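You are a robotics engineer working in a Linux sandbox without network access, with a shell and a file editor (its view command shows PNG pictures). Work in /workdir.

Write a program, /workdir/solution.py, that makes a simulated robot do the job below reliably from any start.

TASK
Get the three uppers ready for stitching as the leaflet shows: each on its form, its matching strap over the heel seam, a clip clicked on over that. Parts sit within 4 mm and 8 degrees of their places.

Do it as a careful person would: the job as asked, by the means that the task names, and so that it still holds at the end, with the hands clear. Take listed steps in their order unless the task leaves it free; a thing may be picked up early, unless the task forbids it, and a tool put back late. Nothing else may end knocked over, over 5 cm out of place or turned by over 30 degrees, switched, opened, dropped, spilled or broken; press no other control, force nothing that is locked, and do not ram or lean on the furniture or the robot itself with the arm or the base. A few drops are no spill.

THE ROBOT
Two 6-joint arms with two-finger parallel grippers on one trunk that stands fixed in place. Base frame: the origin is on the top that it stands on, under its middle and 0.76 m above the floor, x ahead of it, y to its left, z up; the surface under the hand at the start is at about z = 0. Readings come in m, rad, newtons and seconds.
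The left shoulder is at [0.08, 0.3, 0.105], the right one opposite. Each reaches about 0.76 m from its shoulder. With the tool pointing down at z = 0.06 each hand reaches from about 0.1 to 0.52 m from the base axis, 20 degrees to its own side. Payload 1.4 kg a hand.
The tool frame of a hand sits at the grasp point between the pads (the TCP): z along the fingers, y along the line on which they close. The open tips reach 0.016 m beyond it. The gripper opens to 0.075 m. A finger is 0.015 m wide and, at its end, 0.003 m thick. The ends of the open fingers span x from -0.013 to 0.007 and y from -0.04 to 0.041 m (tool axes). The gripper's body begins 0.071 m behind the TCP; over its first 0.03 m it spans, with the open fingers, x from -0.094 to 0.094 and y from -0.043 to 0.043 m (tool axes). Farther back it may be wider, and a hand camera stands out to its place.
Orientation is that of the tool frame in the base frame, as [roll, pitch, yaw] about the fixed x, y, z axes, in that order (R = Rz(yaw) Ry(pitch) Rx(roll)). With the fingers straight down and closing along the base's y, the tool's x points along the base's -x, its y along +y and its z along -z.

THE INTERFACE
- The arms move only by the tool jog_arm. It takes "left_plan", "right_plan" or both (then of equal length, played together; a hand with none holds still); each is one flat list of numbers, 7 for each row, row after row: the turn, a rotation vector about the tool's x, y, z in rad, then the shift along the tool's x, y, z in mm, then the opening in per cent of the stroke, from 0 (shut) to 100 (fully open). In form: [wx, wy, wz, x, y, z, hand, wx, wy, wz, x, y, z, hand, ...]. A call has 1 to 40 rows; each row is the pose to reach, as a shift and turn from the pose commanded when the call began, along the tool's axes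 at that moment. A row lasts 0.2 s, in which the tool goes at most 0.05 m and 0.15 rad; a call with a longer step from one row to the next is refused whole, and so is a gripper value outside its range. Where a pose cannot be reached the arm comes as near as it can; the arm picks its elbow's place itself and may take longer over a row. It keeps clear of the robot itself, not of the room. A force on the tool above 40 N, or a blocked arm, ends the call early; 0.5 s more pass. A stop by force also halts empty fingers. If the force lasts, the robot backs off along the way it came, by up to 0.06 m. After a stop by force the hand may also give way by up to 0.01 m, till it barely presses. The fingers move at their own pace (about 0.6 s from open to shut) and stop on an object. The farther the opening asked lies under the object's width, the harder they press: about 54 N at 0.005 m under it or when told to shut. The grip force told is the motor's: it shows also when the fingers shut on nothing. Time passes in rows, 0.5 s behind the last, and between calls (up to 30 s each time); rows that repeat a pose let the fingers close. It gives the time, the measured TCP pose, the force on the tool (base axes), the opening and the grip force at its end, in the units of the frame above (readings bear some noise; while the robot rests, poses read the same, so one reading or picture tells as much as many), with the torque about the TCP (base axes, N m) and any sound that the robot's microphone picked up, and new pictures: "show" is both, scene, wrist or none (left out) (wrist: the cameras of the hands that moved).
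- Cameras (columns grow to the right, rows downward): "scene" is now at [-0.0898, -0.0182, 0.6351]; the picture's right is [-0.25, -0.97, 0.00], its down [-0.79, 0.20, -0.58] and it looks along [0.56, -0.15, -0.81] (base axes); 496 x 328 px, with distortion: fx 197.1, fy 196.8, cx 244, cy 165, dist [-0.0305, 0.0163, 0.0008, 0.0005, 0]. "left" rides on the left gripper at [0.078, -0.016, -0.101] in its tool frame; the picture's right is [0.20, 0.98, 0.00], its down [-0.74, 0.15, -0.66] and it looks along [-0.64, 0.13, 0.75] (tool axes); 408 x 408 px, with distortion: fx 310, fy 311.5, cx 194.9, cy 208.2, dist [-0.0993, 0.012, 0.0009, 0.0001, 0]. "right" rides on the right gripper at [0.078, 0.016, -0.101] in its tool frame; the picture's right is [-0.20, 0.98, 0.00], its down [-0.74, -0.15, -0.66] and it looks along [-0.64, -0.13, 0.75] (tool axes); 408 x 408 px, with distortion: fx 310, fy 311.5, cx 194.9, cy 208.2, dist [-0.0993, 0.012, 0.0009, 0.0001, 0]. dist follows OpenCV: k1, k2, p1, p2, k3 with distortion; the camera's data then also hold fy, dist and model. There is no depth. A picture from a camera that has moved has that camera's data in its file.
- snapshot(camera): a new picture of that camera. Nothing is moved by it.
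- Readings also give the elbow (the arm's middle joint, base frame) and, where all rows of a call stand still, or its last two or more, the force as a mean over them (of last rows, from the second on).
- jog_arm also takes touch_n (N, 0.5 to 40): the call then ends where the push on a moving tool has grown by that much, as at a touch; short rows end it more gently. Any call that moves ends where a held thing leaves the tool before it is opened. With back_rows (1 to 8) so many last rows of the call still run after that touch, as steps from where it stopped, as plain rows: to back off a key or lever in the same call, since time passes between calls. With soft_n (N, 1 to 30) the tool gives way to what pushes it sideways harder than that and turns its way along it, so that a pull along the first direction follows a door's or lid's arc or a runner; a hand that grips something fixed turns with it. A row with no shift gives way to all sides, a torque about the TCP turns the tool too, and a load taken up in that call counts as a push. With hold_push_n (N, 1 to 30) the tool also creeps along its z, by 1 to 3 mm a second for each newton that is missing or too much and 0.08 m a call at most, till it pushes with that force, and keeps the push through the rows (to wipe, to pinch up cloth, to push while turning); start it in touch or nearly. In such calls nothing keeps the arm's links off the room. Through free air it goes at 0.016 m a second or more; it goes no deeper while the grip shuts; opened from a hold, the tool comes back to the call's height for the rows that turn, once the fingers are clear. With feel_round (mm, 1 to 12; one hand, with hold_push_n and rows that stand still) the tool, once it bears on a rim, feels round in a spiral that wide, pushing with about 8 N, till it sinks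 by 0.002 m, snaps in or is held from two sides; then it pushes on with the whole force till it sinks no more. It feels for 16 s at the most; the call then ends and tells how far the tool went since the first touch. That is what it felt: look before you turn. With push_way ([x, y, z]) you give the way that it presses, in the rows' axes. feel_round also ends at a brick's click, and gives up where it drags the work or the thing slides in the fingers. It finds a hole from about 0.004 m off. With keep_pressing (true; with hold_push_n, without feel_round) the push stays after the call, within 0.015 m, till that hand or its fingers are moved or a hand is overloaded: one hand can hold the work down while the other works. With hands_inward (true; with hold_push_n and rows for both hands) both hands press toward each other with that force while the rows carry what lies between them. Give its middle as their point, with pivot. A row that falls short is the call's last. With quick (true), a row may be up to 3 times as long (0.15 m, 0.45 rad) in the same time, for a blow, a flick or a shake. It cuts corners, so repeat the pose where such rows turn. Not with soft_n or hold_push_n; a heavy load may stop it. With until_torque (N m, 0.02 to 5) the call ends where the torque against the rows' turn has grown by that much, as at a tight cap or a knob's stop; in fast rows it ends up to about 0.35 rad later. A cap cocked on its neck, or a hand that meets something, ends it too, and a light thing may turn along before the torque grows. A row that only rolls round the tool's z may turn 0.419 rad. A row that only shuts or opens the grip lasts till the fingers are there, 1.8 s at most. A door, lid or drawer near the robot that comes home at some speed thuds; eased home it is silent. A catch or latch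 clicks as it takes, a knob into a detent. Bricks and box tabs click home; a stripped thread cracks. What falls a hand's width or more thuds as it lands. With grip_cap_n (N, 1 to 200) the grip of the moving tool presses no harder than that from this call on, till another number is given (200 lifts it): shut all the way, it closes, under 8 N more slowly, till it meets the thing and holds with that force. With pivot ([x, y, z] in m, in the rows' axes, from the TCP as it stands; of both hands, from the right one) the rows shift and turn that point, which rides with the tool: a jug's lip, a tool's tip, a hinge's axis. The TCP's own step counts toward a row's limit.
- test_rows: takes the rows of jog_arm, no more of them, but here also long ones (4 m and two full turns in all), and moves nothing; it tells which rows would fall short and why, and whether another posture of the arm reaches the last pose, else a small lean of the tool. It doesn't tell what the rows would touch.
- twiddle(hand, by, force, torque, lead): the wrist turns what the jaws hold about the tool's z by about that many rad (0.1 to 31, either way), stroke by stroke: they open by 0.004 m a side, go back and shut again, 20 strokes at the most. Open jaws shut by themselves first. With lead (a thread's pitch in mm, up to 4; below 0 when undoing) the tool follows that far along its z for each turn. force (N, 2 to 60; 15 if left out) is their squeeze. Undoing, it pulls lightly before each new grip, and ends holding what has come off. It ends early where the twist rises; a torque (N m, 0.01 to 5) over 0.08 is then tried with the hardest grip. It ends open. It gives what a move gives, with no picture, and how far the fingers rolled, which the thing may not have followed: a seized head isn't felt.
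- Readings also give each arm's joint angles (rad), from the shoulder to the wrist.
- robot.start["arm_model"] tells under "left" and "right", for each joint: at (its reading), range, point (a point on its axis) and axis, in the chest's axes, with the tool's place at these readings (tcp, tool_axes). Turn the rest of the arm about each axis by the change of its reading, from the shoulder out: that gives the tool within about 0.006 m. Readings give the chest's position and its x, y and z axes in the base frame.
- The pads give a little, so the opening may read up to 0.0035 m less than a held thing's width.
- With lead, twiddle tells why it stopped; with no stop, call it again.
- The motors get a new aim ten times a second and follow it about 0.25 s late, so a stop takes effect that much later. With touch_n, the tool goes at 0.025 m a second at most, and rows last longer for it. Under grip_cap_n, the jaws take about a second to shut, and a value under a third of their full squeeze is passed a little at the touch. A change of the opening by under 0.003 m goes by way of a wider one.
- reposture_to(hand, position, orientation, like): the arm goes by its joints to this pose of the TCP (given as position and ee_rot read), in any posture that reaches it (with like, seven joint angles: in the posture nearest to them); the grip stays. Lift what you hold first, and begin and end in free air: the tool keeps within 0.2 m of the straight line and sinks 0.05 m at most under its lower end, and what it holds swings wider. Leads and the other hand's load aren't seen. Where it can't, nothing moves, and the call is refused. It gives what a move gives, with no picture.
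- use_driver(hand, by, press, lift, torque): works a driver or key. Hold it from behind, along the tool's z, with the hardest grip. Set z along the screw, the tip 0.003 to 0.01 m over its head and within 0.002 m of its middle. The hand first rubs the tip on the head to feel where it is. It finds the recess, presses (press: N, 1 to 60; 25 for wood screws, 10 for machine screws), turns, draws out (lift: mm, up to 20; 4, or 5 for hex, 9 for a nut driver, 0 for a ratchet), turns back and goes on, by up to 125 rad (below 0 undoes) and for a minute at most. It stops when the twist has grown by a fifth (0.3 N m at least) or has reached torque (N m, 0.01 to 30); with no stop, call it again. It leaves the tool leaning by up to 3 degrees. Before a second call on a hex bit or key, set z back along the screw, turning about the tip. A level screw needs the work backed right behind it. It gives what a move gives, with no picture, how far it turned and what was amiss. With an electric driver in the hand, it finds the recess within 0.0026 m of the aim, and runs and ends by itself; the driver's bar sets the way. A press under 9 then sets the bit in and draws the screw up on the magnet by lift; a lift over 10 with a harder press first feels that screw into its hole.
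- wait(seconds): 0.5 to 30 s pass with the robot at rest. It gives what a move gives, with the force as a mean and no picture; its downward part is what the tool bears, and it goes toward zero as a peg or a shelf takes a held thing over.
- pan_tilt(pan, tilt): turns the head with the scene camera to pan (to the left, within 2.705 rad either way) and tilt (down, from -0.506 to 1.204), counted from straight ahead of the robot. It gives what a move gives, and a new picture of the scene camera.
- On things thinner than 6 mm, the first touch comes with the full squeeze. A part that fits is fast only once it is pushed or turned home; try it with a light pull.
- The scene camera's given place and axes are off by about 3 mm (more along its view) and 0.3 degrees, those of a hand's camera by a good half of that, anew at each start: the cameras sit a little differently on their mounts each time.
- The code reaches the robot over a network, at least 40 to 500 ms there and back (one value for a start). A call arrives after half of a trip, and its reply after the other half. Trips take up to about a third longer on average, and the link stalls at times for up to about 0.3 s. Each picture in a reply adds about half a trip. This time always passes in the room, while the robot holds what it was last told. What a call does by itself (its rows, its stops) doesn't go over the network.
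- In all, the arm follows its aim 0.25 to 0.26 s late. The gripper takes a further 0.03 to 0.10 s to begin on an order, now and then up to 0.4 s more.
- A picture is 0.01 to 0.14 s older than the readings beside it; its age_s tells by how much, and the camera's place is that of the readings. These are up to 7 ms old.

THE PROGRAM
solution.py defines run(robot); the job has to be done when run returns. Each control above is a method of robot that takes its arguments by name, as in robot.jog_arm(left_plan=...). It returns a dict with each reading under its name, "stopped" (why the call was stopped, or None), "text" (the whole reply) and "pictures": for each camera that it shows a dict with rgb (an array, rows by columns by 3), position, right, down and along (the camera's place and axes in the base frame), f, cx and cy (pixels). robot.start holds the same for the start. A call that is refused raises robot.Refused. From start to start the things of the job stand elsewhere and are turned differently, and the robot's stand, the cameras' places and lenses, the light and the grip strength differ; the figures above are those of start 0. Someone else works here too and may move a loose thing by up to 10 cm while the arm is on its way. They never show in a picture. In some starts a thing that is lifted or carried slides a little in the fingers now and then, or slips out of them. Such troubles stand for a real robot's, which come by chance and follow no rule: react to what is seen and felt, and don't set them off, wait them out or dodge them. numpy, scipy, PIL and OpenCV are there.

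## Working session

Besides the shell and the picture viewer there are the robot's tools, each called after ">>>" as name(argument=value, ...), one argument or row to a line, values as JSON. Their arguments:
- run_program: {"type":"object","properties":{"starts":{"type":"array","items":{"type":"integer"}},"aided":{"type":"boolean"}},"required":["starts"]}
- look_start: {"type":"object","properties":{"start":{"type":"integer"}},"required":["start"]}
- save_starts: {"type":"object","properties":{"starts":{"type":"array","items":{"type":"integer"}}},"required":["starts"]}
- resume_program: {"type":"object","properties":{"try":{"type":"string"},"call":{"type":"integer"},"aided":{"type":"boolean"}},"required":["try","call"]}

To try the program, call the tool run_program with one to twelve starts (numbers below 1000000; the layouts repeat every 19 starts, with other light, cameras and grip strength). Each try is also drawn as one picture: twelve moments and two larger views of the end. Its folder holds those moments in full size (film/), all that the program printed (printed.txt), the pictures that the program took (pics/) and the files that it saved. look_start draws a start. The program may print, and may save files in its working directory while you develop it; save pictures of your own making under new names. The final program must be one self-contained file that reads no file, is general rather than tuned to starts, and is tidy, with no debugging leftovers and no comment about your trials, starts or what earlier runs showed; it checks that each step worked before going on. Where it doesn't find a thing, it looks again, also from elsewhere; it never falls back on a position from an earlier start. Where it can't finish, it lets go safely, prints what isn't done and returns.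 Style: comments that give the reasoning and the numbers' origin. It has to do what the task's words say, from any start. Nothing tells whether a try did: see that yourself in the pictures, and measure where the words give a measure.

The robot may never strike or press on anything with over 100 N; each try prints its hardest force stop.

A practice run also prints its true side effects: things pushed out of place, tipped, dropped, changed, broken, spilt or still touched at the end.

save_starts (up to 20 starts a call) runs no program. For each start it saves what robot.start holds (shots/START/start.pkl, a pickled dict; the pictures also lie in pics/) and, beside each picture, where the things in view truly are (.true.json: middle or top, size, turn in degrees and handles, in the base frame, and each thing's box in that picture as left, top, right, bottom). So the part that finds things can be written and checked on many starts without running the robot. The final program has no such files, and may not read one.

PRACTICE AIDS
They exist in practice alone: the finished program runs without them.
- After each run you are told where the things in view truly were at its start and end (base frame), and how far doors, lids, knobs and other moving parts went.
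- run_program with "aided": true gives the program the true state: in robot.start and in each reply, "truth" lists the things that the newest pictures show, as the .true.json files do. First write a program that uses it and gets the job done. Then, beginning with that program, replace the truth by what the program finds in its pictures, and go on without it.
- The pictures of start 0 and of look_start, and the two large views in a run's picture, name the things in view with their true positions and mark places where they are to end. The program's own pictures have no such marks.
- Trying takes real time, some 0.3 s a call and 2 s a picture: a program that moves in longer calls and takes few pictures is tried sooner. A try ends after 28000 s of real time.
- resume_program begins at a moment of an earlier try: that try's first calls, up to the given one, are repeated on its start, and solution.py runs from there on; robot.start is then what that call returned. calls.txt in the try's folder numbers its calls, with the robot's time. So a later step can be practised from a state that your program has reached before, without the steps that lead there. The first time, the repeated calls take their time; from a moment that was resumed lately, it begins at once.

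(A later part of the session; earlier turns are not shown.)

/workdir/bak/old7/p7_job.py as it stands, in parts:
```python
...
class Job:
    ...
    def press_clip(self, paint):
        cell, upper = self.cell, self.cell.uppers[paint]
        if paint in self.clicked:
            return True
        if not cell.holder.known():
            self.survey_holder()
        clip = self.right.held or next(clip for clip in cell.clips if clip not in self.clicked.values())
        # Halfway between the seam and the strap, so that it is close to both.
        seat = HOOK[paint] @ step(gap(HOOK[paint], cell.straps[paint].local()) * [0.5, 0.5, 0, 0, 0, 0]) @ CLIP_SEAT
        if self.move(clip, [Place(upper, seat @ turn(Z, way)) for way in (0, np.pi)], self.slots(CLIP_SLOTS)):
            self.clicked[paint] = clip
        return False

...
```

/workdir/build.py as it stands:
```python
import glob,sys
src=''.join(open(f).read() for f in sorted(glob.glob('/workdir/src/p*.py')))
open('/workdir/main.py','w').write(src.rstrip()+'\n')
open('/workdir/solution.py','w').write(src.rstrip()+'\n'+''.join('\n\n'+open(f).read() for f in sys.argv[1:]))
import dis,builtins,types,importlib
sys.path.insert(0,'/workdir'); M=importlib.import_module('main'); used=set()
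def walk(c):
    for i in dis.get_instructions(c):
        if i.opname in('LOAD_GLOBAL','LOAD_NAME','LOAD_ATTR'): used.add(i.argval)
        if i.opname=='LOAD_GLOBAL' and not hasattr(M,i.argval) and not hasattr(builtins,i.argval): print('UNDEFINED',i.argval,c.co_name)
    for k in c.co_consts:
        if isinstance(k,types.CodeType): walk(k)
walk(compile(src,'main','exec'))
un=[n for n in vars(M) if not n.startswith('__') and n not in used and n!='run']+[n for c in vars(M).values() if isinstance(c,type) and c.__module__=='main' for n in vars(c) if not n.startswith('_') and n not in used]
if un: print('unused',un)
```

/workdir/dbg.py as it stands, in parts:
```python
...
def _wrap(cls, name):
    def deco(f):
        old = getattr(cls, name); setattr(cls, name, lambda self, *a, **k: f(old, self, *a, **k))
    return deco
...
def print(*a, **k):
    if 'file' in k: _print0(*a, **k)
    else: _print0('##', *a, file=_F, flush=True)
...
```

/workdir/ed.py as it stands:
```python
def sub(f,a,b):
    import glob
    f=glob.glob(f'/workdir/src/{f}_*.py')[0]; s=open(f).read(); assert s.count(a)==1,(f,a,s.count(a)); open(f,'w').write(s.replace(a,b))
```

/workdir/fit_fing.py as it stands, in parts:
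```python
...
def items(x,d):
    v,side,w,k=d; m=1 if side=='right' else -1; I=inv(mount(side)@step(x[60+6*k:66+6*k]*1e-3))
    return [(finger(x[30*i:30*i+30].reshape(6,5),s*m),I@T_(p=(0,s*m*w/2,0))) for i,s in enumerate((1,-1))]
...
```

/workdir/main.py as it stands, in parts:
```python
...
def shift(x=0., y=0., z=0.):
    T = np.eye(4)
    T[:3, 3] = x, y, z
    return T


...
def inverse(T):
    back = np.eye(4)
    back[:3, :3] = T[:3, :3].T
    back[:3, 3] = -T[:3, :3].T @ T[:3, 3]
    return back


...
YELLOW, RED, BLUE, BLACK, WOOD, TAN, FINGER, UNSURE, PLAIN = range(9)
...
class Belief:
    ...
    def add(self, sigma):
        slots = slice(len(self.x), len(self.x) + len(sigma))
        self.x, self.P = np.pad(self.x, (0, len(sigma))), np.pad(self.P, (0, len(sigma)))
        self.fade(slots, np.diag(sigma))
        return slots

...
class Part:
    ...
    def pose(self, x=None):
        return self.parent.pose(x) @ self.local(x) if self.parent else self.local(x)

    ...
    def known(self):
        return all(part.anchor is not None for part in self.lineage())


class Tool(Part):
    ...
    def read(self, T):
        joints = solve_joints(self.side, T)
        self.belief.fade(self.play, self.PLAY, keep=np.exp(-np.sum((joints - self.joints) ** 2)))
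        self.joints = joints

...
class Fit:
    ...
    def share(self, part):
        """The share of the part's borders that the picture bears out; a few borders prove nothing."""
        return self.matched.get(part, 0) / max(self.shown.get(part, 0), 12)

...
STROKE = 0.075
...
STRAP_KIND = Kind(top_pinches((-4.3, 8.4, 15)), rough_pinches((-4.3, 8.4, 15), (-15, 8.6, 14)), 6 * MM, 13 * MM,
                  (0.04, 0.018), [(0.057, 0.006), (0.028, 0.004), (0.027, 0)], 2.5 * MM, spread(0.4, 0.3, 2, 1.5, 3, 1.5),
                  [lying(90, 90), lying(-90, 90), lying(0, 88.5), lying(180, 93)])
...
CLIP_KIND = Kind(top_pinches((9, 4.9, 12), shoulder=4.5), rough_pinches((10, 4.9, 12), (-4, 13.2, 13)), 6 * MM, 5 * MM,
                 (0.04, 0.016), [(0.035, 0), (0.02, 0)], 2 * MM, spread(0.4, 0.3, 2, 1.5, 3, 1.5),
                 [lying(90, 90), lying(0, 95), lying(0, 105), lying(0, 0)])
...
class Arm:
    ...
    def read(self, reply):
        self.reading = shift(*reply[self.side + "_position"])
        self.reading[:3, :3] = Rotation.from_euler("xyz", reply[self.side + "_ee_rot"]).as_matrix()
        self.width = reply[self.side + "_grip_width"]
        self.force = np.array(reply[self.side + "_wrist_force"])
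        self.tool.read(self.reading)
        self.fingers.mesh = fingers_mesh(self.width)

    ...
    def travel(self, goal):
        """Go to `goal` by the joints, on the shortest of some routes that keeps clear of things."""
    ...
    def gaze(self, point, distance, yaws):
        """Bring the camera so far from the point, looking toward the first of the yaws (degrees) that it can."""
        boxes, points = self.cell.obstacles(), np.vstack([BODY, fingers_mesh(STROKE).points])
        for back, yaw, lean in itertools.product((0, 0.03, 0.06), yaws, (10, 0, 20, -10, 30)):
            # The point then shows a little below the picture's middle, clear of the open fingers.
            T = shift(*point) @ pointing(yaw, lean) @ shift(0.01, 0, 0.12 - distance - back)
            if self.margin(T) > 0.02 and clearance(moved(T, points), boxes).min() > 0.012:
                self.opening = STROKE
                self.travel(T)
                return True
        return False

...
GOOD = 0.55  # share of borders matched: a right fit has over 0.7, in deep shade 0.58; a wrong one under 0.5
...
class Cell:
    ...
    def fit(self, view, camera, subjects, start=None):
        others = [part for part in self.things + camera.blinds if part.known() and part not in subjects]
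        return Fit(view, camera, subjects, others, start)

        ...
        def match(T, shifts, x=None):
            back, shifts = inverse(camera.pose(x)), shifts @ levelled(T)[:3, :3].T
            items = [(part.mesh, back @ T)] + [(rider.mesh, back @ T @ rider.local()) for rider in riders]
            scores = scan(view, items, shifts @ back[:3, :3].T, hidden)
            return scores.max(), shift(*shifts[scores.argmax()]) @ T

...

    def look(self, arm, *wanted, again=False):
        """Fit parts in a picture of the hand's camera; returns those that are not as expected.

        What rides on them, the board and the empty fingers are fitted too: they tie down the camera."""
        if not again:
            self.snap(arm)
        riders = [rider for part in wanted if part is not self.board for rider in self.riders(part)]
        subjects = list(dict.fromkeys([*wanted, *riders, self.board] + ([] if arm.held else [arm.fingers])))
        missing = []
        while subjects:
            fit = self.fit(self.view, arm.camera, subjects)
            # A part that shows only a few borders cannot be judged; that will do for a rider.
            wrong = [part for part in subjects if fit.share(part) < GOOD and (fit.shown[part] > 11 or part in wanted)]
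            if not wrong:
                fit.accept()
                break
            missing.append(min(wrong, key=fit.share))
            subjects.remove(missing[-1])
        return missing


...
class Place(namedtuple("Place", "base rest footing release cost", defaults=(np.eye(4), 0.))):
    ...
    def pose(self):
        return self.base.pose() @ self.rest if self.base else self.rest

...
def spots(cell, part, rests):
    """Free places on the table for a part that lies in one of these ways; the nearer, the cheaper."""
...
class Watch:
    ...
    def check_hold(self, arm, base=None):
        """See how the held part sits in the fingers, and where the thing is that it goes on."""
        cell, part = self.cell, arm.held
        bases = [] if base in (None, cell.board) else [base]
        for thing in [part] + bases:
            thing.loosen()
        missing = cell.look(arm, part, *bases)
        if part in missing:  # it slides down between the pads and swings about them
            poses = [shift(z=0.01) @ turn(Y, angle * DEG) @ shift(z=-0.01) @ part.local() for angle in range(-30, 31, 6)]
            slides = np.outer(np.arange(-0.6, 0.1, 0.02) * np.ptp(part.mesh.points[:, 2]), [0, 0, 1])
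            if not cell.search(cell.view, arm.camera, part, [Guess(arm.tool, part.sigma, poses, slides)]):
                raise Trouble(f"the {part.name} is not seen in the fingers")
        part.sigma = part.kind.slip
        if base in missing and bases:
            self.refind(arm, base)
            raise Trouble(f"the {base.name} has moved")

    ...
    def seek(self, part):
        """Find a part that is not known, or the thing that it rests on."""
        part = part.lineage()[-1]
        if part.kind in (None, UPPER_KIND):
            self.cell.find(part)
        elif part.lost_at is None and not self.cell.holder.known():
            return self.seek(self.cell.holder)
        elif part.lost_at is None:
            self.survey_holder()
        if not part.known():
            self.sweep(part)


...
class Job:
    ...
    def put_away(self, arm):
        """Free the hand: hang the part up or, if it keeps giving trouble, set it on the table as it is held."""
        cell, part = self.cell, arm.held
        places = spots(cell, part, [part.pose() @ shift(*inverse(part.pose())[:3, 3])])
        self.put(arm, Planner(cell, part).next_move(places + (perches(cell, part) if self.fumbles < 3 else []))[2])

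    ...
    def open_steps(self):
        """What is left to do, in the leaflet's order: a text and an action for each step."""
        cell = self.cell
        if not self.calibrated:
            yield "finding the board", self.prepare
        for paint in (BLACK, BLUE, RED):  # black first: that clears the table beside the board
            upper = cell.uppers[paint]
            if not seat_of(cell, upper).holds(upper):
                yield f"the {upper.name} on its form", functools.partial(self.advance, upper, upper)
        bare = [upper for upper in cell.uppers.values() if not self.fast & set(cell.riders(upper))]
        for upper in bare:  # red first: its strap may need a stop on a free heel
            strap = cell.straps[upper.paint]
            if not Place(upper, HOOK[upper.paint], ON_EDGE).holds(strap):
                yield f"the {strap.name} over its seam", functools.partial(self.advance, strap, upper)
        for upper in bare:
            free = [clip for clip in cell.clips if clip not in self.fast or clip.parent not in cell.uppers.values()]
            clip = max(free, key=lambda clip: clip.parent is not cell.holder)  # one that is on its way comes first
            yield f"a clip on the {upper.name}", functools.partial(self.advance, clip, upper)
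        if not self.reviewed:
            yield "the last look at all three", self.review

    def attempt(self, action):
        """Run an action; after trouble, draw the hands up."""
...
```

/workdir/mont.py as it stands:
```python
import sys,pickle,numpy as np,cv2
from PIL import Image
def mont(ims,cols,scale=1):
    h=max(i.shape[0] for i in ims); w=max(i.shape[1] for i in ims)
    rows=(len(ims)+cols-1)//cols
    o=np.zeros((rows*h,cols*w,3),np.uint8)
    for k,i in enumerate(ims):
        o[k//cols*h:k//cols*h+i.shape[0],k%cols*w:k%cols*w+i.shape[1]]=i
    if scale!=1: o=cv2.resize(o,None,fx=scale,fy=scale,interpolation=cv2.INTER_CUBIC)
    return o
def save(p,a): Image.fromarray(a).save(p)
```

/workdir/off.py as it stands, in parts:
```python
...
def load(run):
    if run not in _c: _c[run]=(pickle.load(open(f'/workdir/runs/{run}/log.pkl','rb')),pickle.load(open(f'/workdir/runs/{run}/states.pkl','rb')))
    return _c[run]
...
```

View /workdir/runs/017_start3/film.png

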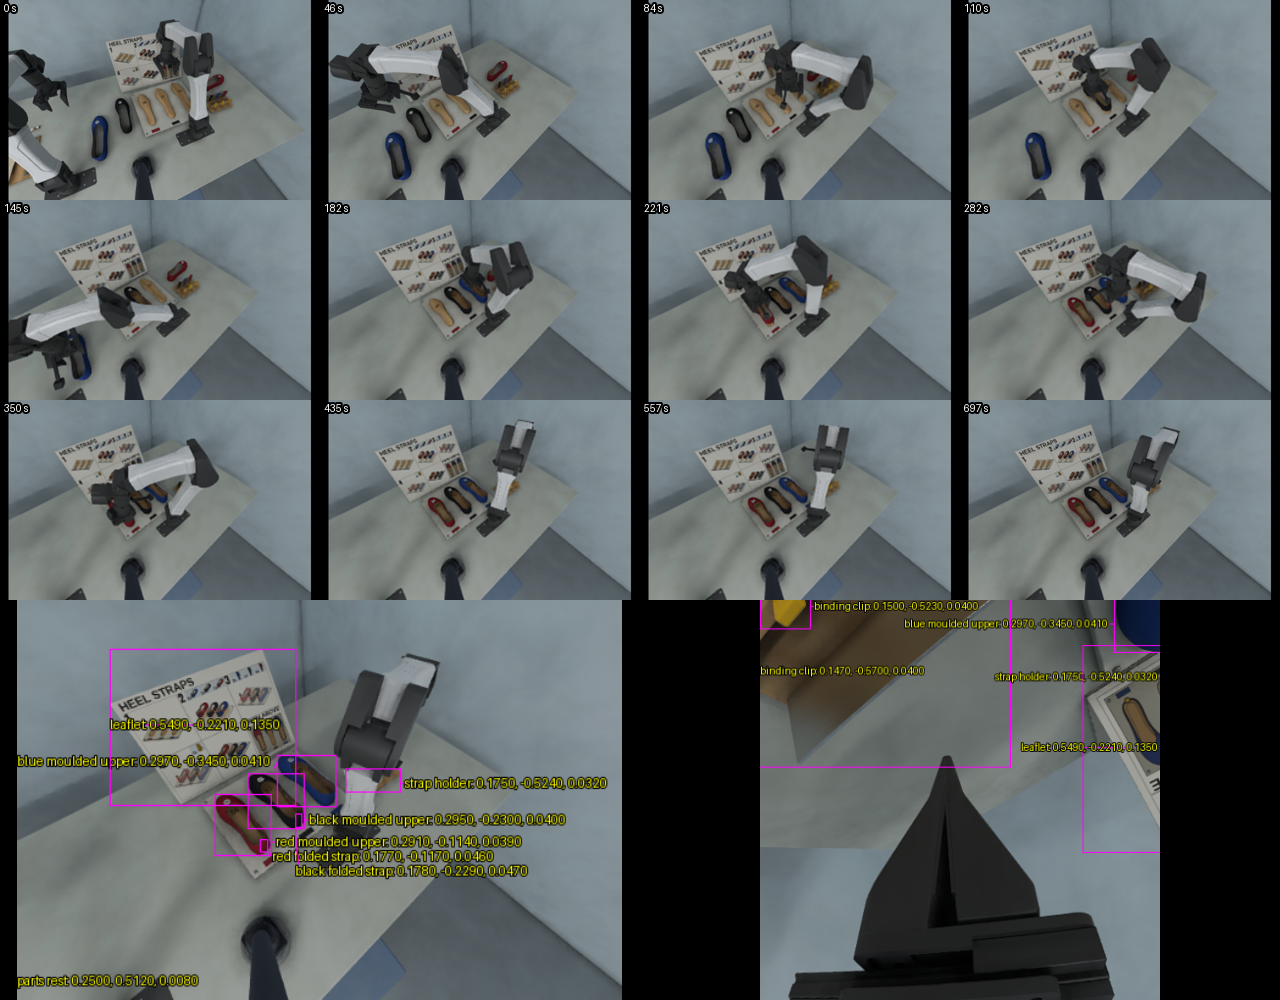

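```bash
cd /workdir && sed -n 317,418p runs/017_start3/trace.txt | grep -v "no grip" | cut -c1-200; python3 off.py 017_start3 68 74 78 81 83 84
```

```text
## hold blue strap [-0.3 -0.1 -0.2 -0.9 -0.6 -0.2]
## put blue strap on blue upper [ 174.  -343.    69.8   -0.1    0.1  -90.3] tilt 0
c262 t452 r n14 [ 169.7 -347.   171.5] F [ 0.3  1.2 -1.2] w0.0 heard: thud stopped in row 13 (right hand): the held thing left the tool; the commanded pose is now the measured one
## Trouble: the blue strap has left the fingers.
c263 t457 r n19 [ 138.2 -332.3  149.2] F [ 0.2 -0.4 -0.4] w74.9
  fit65 c264 board:30/64 fingers:139/140 cam [ 0.3 -0.4 -0.3 -0.1  0.2  0.2]
  fit66 c264 fingers:140/141 cam [-0. -0. -0.  0. -0. -0.]
c265 t464 r n23 [ 217.  -421.2   89.2] F [-0.1  0.6  0.1] w74.9
  fit67 c266 board:63/71 fingers:87/99 cam [ 0.3  0.5  0.4 -0.1  0.1 -0. ]
  search68 c266 blue strap True 22s 10/10 4/6 69/72 33/67 65/71 28/59 None [ 231.7 -388.4   16.2  -87.5   38.8  -37.5] sig 0.4
c267 t489 r n6 [ 212.5 -424.7   87.4] F [ 0.  -0.2  0. ] w74.9
  fit69 c268 board:33/34 fingers:89/91 cam [-0.1  0.2  0.1 -0.  -0.   0. ]
  search70 c268 blue strap True 26s 6/7 2/4 51/55 53/57 52/56 54/62 None [ 232.  -388.8   16.2  -87.1   39.3  -37.1] sig 0.4
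## take blue strap right V-90r0s0low from None [ 232.  -388.8   16.2  -87.1   39.3  -37.1]
c269 t526 r n30 [ 188.4 -374.   191. ] F [ 0.6  2.1 -1.2] w21.1
c270 t530 r n15 [ 221.5 -400.3   71.9] F [-0.1  0.  -0.4] w21.1
  fit71 c271 blue strap:78/78 board:47/51 fingers:132/132 cam [-0.4 -0.4 -0.1  0.1 -0.1  0. ]
c272 t534 r n3 [ 219.9 -398.2   45.9] F [-0.8  0.4  0.4] w21.1
c273 t534 r n1 [ 220.3 -398.8   45.8] F [-0.1 -1.  -0.3] w21.1
c274 t535 r n1 [ 220.4 -398.5   46.2] F [ 1.   1.3 -1.1] w21.1
  fit72 c275 blue strap:84/88 board:53/55 fingers:148/148 cam [-0.3 -0.2  0.1 -0.   0.1 -0.1]
c276 t538 r n1 [ 221.5 -400.2   44.2] F [1.1 0.2 0.6] w21.1
c277 t539 r n1 [ 221.3 -399.2   39.5] F [-0.4 -0.4  0.7] w21.1
c278 t540 r n1 [ 220.8 -399.4   34.7] F [ 1.4 -0.5  0.3] w21.1
c279 t541 r n1 [ 221.3 -399.9   30.1] F [-0.2 -0.4  1.6] w21.1
c280 t542 r n1 [ 221.1 -399.6   29.2] F [-0.1 -0.5  3.3] w21.1
c281 t544 r n3 [ 221.4 -399.4   29.3] F [ 0.1 -0.6  1. ] w13.8
c282 t546 r n9 [ 220.4 -398.2   82.6] F [-0.1 -0.1 -0.1] w13.8
  fit73 c283 blue strap:49/49 board:43/48 cam [ 0.2 -0.   0.  -0.  -0.   0.1]
## hold blue strap [ 0.1 -0.3 -0.2 -0.4 -1.   3.1]
## put blue strap on None [ 302.1 -529.3    4.3  -83.6   48.3  -45.8] tilt 0
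c284 t557 r n14 [ 290.  -535.4   84.5] F [ 0.2 -0.1  0.7] w13.8
c285 t558 r n1 [ 288.5 -535.6   80.3] F [-0.2  0.2 -0.8] w13.8
c286 t559 r n1 [ 289.1 -537.3   79.1] F [-0.3  0.7  0.5] w13.7
c287 t560 r n1 [ 287.6 -536.3   76. ] F [ 0.9 -0.1  0.3] w14.4
c288 t561 r n1 [ 288.6 -536.    74.2] F [ 0.3 -0.1 -0.6] w0.2 stopped in row 1 (right hand): the held thing left the tool; the commanded pose is now the measured one
## Trouble: the blue strap has left the fingers.
c289 t563 r n7 [ 287.9 -535.4  111. ] F [-0.7  0.6 -0.9] w0.2
c290 t571 r n30 [ 267.2 -540.4  148.9] F [-0.6  0.6 -1.1] w74.5
  fit74 c291 board:0/0 fingers:178/179 cam [ 0.  0.  0.  0. -0. -0.]
c292 t574 r n7 [ 283.4 -537.2   51.1] F [-0.5 -0.4  0.4] w74.5
  fit75 c293 board:0/0 fingers:173/174 cam [ 0.  0.  0.  0. -0. -0.]
  search76 c293 blue strap True 18s 69/73 35/79 32/77 66/69 27/68 69/69 69/70 49/107 15/69 39/73 None [ 303.6 -527.6    4.3  -83.2   48.9  -46.3] sig 0.4
c294 t598 r n19 [ 274.3 -524.9   47.8] F [ 1.5 -1.4  0.8] w74.5
  fit77 c295 board:0/0 fingers:177/178 cam [ 0.  0.  0.  0. -0. -0.]
  search78 c295 blue strap True 20s 103/104 44/88 35/78 48/70 101/102 103/103 104/104 103/103 57/70 43/86 None [ 303.4 -530.1    4.6  -83.3   49.3  -46.9] sig 0.4
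## take blue strap right W70 from None [ 303.4 -530.1    4.6  -83.3   49.3  -46.9]
c296 t632 r n20 [ 302.5 -529.4   58.1] F [-0.1  0.6 -0.1] w29.1
  fit79 c297 blue strap:80/83 board:0/0 fingers:143/143 cam [-0.2  0.2  0.8 -0.   0.  -0. ]
c298 t634 r n3 [ 302.5 -527.8   34.9] F [-0.5  0.3  0.4] w29.1
  fit80 c299 blue strap:99/100 board:0/0 fingers:143/143 cam [ 0.  -0.2  0.4 -0.  -0.   0. ]
c300 t635 r n1 [ 301.6 -529.    29.1] F [ 0.   0.5 -0.2] w29.1
c301 t636 r n1 [ 300.9 -527.9   24.1] F [-0.6 -0.3 -0.2] w29.1
c302 t637 r n1 [ 301.6 -529.1   20.1] F [ 0.1 -0.1  0.4] w29.1
c303 t638 r n1 [ 303.  -529.4   18.1] F [ 1.6 -0.6  2.4] w29.1
c304 t639 r n1 [ 303.3 -529.1   18.1] F [1.4 0.8 3.3] w29.1
c305 t640 r n1 [ 302.9 -529.5   18. ] F [ 1.9 -0.8  3.2] w29.1
c306 t641 r n1 [ 303.2 -529.    17.9] F [1.6 0.  3.2] w29.0
c307 t642 r n1 [ 303.1 -529.    17.8] F [ 0.7 -0.1  3.2] w29.0
c308 t643 r n1 [ 302.6 -529.4   17.7] F [0.6 0.2 4. ] w29.0
c309 t644 r n1 [ 302.2 -529.2   18.6] F [-0.7  0.8  0.6] w29.0
c310 t645 r n1 [ 302.3 -528.9   18.3] F [ 0.8 -0.4  1.7] w29.0
c311 t646 r n1 [ 302.2 -529.    18.3] F [0.4 0.1 1.3] w29.0
c312 t647 r n1 [ 303.  -528.4   17.9] F [ 0.9 -0.5  2.4] w29.0
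c313 t648 r n1 [ 302.5 -529.1   18. ] F [ 2.3 -0.9  3.5] w29.0
c314 t649 r n1 [ 302.5 -529.    18. ] F [ 1.5 -0.1  3.5] w29.0
c315 t650 r n3 [ 303.6 -529.7   17.9] F [ 0.2 -0.4  2.1] w14.1
c316 t653 r n9 [ 298.9 -525.6   65.5] F [ 0.2 -0.3 -1.3] w14.5
  fit81 c317 blue strap:87/97 board:0/0 cam [ 0. -0.  0. -0. -0. -0.]
## hold blue strap [ 0.1  3.7 -1.4 -0.6 -0.1  3.6]
## put blue strap on holder [ 197.7 -527.1   63.4    0.6   -0.1  -93.1] tilt 0
c318 t664 r n26 [ 177.7 -525.5  123. ] F [ 1.  -0.4 -1.1] w14.5
  fit82 c319 blue strap:93/94 holder:0/0 clip:0/0 clip:0/0 clip:0/0 board:0/0 cam [ 0.  0. -0.  0. -0. -0.]
  fit83 c319 blue strap:93/94 clip:0/0 clip:0/0 clip:0/0 board:0/0 cam [ 0.  0. -0.  0. -0. -0.]
  search84 c319 holder False 1s 0/0 0/0 0/1 0/0 0/0
## Trouble: the holder is not where it was.
c320 t697 r n18 [ 205.4 -518.1  125.9] F [ 0.   1.3 -0.3] w0.1 heard: thud stopped in row 12 (right hand): the held thing left the tool; the commanded pose is now the measured one
## Trouble: the blue strap has left the fingers.
## Not done: the blue strap over its seam; a clip on the red upper; a clip on the black upper; a clip on the blue upper; the last look at all three.
END board [ 292.7 -229.4   -0.1] -90.1 None
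END red upper [ 290. -115.   12.] -90.1 board
END black upper [ 294.5 -231.3   11.9] -90.2 board
END blue upper [ 295.6 -345.7   11.9] -90.4 board
END red strap [ 175.7 -114.8   67.1] -89.3 red upper
END black strap [ 176.9 -228.3   67.3] -90.1 black upper
arm [-0.9  0.9 -1.8  1.4 -1.7 -3.5  1.6  0.  -0.1]
```

View /workdir/v/a.png

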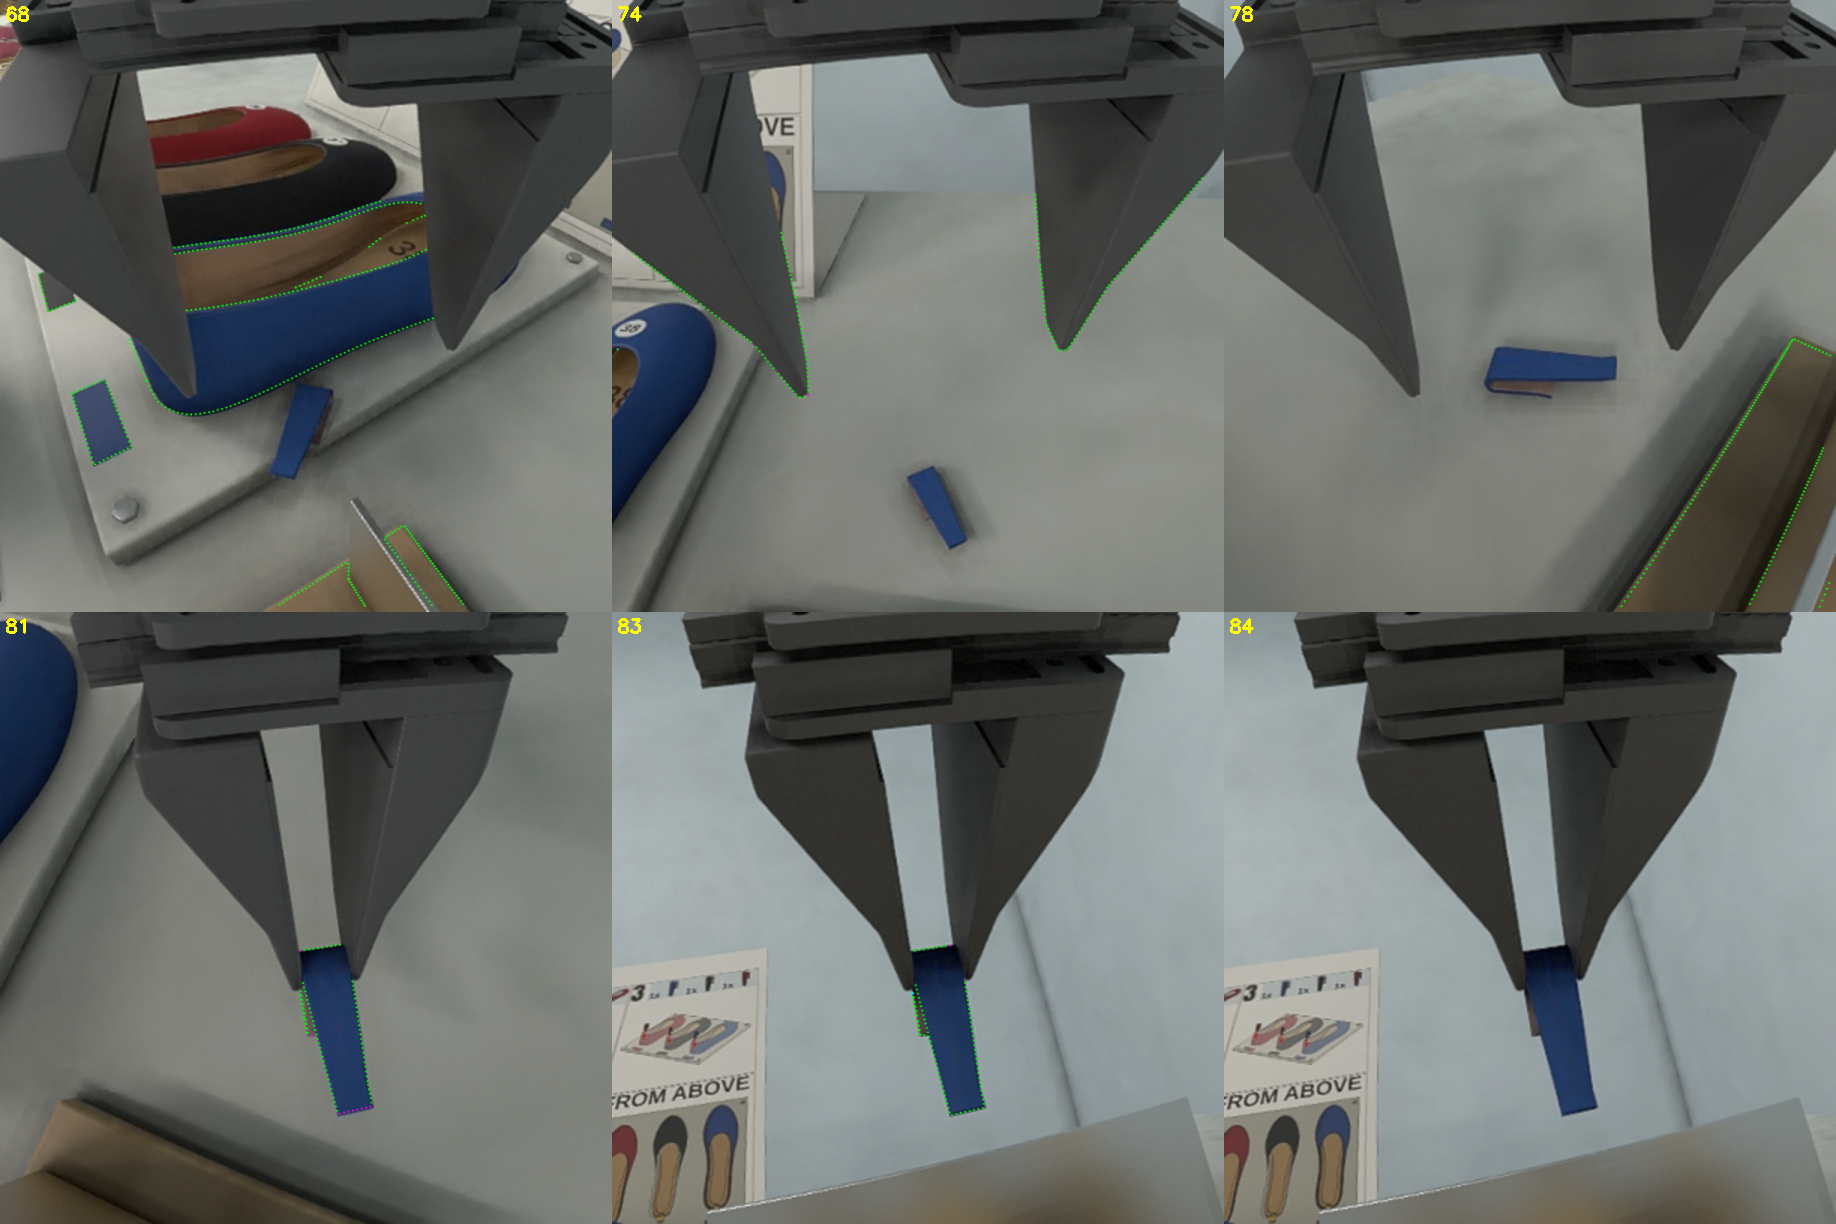

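```bash
cd /workdir && python3 - <<'EOF'
import glob,re,numpy as np
for f in sorted(glob.glob('runs/01[3-7]_start*/trace.txt')):
    L=open(f).read().split('\n'); out=[]; last=None
    for i,l in enumerate(L):
        m=re.match(r'## hold (.*?) \[(.*)\]',l)
        if l.startswith('## take'): last=None
        if m:
            v=np.array(m[2].split(),float)
            if last is not None and (abs(v-last)[:3].max()>2 or abs(v-last)[3:].max()>4): out.append(f'slide {m[1]} {np.round(v-last,1)}')
            if last is None and abs(v[2])>4: out.append(f'first {m[1]} {v}')
            last=v
        if 'left the fingers' in l or 'slipped' in l: out.append(l[12:]+' '+L[i-1][:14])
    if out: print(f.split('/')[1],*out,sep='\n    ')
EOF
python3 - <<'EOF'
import pickle
s,log=pickle.load(open('/workdir/runs/017_start3/log.pkl','rb'))
for k in (259,261,283,285,286,287,317,319): r=log[k][2]; print(k+1,r['time'],r.get('right_grip_width'),r.get('right_finger_force'))
EOF
```

```text
260 447.5 0.0079 54.8
262 452.1 0.0 39.6
284 556.9 0.0138 55.3
286 559.0 0.0137 55.6
287 559.9 0.0144 0.2
288 561.1 0.0002 42.5
318 663.9 0.0145 54.7
320 697.2 0.0001 40.8Traceback (most recent call last):
  File "<stdin>", line 8, in <module>
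ValueError: could not convert string to float: '25.8]'
```

```bash
cd /workdir && python3 - <<'EOF'
import glob,re,numpy as np
for f in sorted(glob.glob('runs/01[3-7]_start*/trace.txt')):
    L=open(f).read().split('\n'); out=[]; last=None
    for i,l in enumerate(L):
        m=re.match(r'## hold (.*?) \[(.*?)\]',l)
        if l.startswith('## take'): last=None
        if m:
            v=np.array(m[2].split(),float)
            if last is not None and len(last)==len(v) and (abs(v-last)[:3].max()>2 or abs(v-last).max()>4): out.append(f'slide {m[1]} {np.round(v-last,1)}')
            if last is None and abs(v[2])>5: out.append(f'first {m[1]} {v}')
            last=v
        if l.startswith('##') and ('left the fingers' in l or 'slipped' in l): out.append(l[12:70]+' '+L[i-1][:14])
    if out: print(f.split('/')[1],*out,sep='\n    ')
EOF
```

```text
014_start0
    first black upper [-32.3   0.   25.8]
    slide red upper [1.6 0.9 2.8]
    slide red strap [ 27.1  -1.  -24.8]
014_start1
    first black upper [-31.1   0.   25.8]
    slide blue upper [-1.2 -0.7  2.4]
    slide red upper [39.1 -0.8 42.6]
    slide red upper [-33.7  -1.5 -33.4]
    slide red strap [ 24.7   1.6 -31.5]
    slide clip [ 2.4  0.  15.9]
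    slide clip [-0.8  0.   2.5]
    slide clip [-0.4  0.  -2.6]
014_start12
    first black upper [-31.9   0.   25.7]
014_start7
    first black upper [-38.4   0.   20.7]
    ain: the black upper has left the fingers. c42 t119 r n9 
    slide black upper [5.6 0.  5.4]
    slide red upper [-2.6 -1.  -4.4]
    slide red strap [ 33.6  -1.1 -16.4]
    ain: the red strap has left the fingers. c175 t323 r n2
015_start10
    first black upper [-31.2   0.   26.1]
    slide red strap [ 29.1  -0.9 -17.1]
    slide clip [ 2.6  0.2 12.3]
015_start11
    first black upper [-31.1   0.   26.4]
    slide blue upper [ 71.9  -0.7 -17.1]
015_start13
    first black upper [-29.8   0.   27.9]
    slide blue upper [ 5.4 -0.7  6.1]
    slide red upper [ -9.9  -0.4 -13.9]
    slide red strap [33.5 -1.  -8.8]
    slide clip [ 1.   0.3 11.3]
015_start15
    first black upper [-33.    0.   26.6]
    ain: the black upper has left the fingers. c32 t101 r n13
    slide red strap [ 30.3  -0.9 -20.4]
015_start16
    first black upper [-32.2   0.   25.2]
    slide blue upper [-4.6 -0.9 -8.3]
    slide blue upper [ 4.1  0.  11.3]
    slide red upper [-3.2 -0.8 -5.6]
    slide red strap [ 35.3  -0.6 -13. ]
    slide clip [ 2.   0.2 11.7]
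015_start17
    first black upper [-31.3   0.   29.1]
    slide red strap [ 29.4  -0.9 -17.2]
    ain: the blue strap has left the fingers. c310 t501 r n1
015_start18
    first black upper [-32.    0.   26.7]
    slide red upper [ 4.4 -0.8  6.5]
    slide red strap [ 26.   -0.8 -23.7]
    slide clip [ 1.6  0.3 11.5]
015_start2
    first black upper [-31.9   0.   25. ]
    slide blue upper [-5.5 -0.8 -7.6]
    slide red upper [ 8.2 -0.6 11.9]
    slide red strap [ 28.4  -1.  -19.8]
    slide blue strap [0.9 0.2 3.2]
    slide clip [1.5 0.2 9.2]
    slide clip [-0.1  0.1  2.4]
    slide clip [2.1 0.  3.6]
    slide clip [-1.2  0.1 -4.8]
015_start4
    first black upper [-32.7   0.   27.5]
    slide blue upper [ 9.  -0.9  8.1]
    slide red upper [-6.1 -0.8 -5.2]
015_start5
    first black upper [-32.2   0.   27. ]
    slide blue upper [ 5.7 -0.7  4. ]
    slide red upper [-4.8 -1.  -4.8]
    slide red strap [ 30.7  -0.8 -17.3]
    slide clip [ 1.3  0.1 10.1]
    slide clip [ 0.2 -0.1  2.2]
015_start8
    first black upper [-30.9   0.   28.3]
    slide blue upper [0.3 0.5 2.2]
    slide red upper [-2.8 -1.  -9. ]
015_start9
    first black upper [-32.5   0.   26.9]
    slide blue upper [ 9.6 -0.6  8.3]
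    slide red upper [-10.9  -0.6 -12.5]
    slide red strap [ 33.3  -1.1 -13.1]
    slide clip [ 2.8  0.1 13.1]
016_start15
    first blue upper [-1.   0.6 -6.3  0.2 -2.6 -0.4]
    slide red upper [-0.3  0.3 -2.9 -3.9  0.5  0.6]
    the red strap has left the fingers. c141 t239 r n1
016_start17
    first blue upper [-0.2 -0.2 -8.3  0.3 -4.9 -0.3]
    the blue upper has left the fingers. c73 t146 r n29
    the blue upper has left the fingers. c87 t179 r n6 
    the red upper has left the fingers. c175 t328 r n2
017_start15
    first blue upper [  0.5  -1.4 -24.1   0.2  -9.7   2.4]
    slide blue upper [-3.2 -1.1 -7.3  0.4  9.1 -1. ]
    slide red upper [-0.8 -0.6 -6.2 -5.6  0.7  1.6]
017_start17
    first blue upper [-0.8  3.  -5.3  0.8 -2.8 -0.2]
    the red upper has left the fingers. c111 t217 r n2
    slide red upper [-0.5 -0.2 -3.5 -4.4  0.1  1.2]
017_start3
    first blue upper [ -0.6  -1.7 -14.8  -1.    0.5  -0.3]
    the blue strap has left the fingers. c262 t452 r n1
    the blue strap has left the fingers. c288 t561 r n1
    the blue strap has left the fingers. c320 t697 r n1
```

```bash
cd /workdir && cat ed.py && python3 - <<'EOF'
from ed import sub
sub('p6','''    def look(self, arm, *wanted, again=False):
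        """Fit parts in a picture of the hand's camera; returns those that are not as expected.

        What rides on them, the board and the empty fingers are fitted too: they tie down the camera."""
''','''    def look(self, arm, *wanted, again=False, lenient=False):
        """Fit parts in a picture of the hand's camera; returns those that are not as expected.

        What rides on them, the board and the empty fingers are fitted too: they tie down the camera.
        Those, and if `lenient` all, pass when they show too few borders to be judged."""
''')
sub('p6','''            # A part that shows only a few borders cannot be judged; that will do for a rider.
            wrong = [part for part in subjects if fit.share(part) < GOOD and (fit.shown[part] > 11 or part in wanted)]
''','''            wrong = [part for part in subjects
                     if fit.share(part) < GOOD and (fit.shown[part] > 11 or part in wanted and not lenient)]
''')
sub('p8','missing = cell.look(arm, part, *bases)','missing = cell.look(arm, part, *bases, lenient=True)')
sub('p5','''                self.opening = STROKE
                self.travel(T)
''','''                self.opening = self.opening if self.held else STROKE
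                self.travel(T)
''')
sub('p8','''        elif part.lost_at is None and not self.cell.holder.known():
            return self.seek(self.cell.holder)
''','')
sub('p9','''        places = spots(cell, part, [part.pose() @ shift(*inverse(part.pose())[:3, 3])])
''','''        places = spots(cell, part, part.kind.rests + [part.pose() @ shift(*inverse(part.pose())[:3, 3])])
''')
sub('p9','''        for paint in (BLACK, BLUE, RED):  # black''','''        if not cell.holder.known():
            yield "finding the holder", functools.partial(self.watch.seek, cell.holder)
        for paint in (BLACK, BLUE, RED):  # black''')
EOF
cat > drop.py <<'EOF'
# ---- development only: lets carried small parts go at a random moment
_RNG = np.random.default_rng(int(_tm.time() * 1e3) % 2**31)
_DROPS = {}
_KINDS, _SHARE = (STRAP_KIND, CLIP_KIND), 0.75
@_wrap(Job, 'put')
def _(old, self, arm, place):
    part = arm.held
    if part not in _DROPS and part.kind in _KINDS:
        _DROPS[part] = _RNG.random() if _RNG.random() < _SHARE else None
    old(self, arm, place)
@_wrap(Cell, 'call')
def _(old, self, control, **k):
    for s, arm in self.arms.items():
        if s + '_plan' in k and _DROPS.get(arm.held) is not None and len(k[s + '_plan']) > 28:
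            rows = np.reshape(k[s + '_plan'], (-1, 7)); n = int(np.clip((_DROPS[arm.held] * 1.3 - 0.1) * len(rows), 0, len(rows) - 1)); _DROPS[arm.held] = None
            rows = np.vstack([rows[:n + 1], rows[n], rows[n], rows[n], rows[n], rows[n]]); rows[n:n + 3, 6] = 100 * arm.grasp.opening / STROKE
            k[s + '_plan'] = rows.ravel().tolist(); print('FORCED drop', arm.held.name, 'row', n)
    return old(self, control, **k)
@_wrap(Job, 'open_steps')
def _(old, self):
    for text, action in old(self):
        if text not in _SKIP: yield text, action
_SKIP, _TRIED = set(), Counter()
def _work(self):
    for text, action in iter(lambda: next(self.open_steps(), None), None):
        _TRIED[text] += 1
        if _TRIED[text] > 12: print('Not done GIVEN UP', text); _SKIP.add(text); _TRIED[text] = 0
        else: self.attempt(action)
        if len(_SKIP) > 1: return
Job.work = _work
EOF
python3 build.py dbg.py drop.py
```

```text
def sub(f,a,b):
    import glob
    f=glob.glob(f'/workdir/src/{f}_*.py')[0]; s=open(f).read(); assert s.count(a)==1,(f,a,s.count(a)); open(f,'w').write(s.replace(a,b))
unused ['poses', 'shifts']
```

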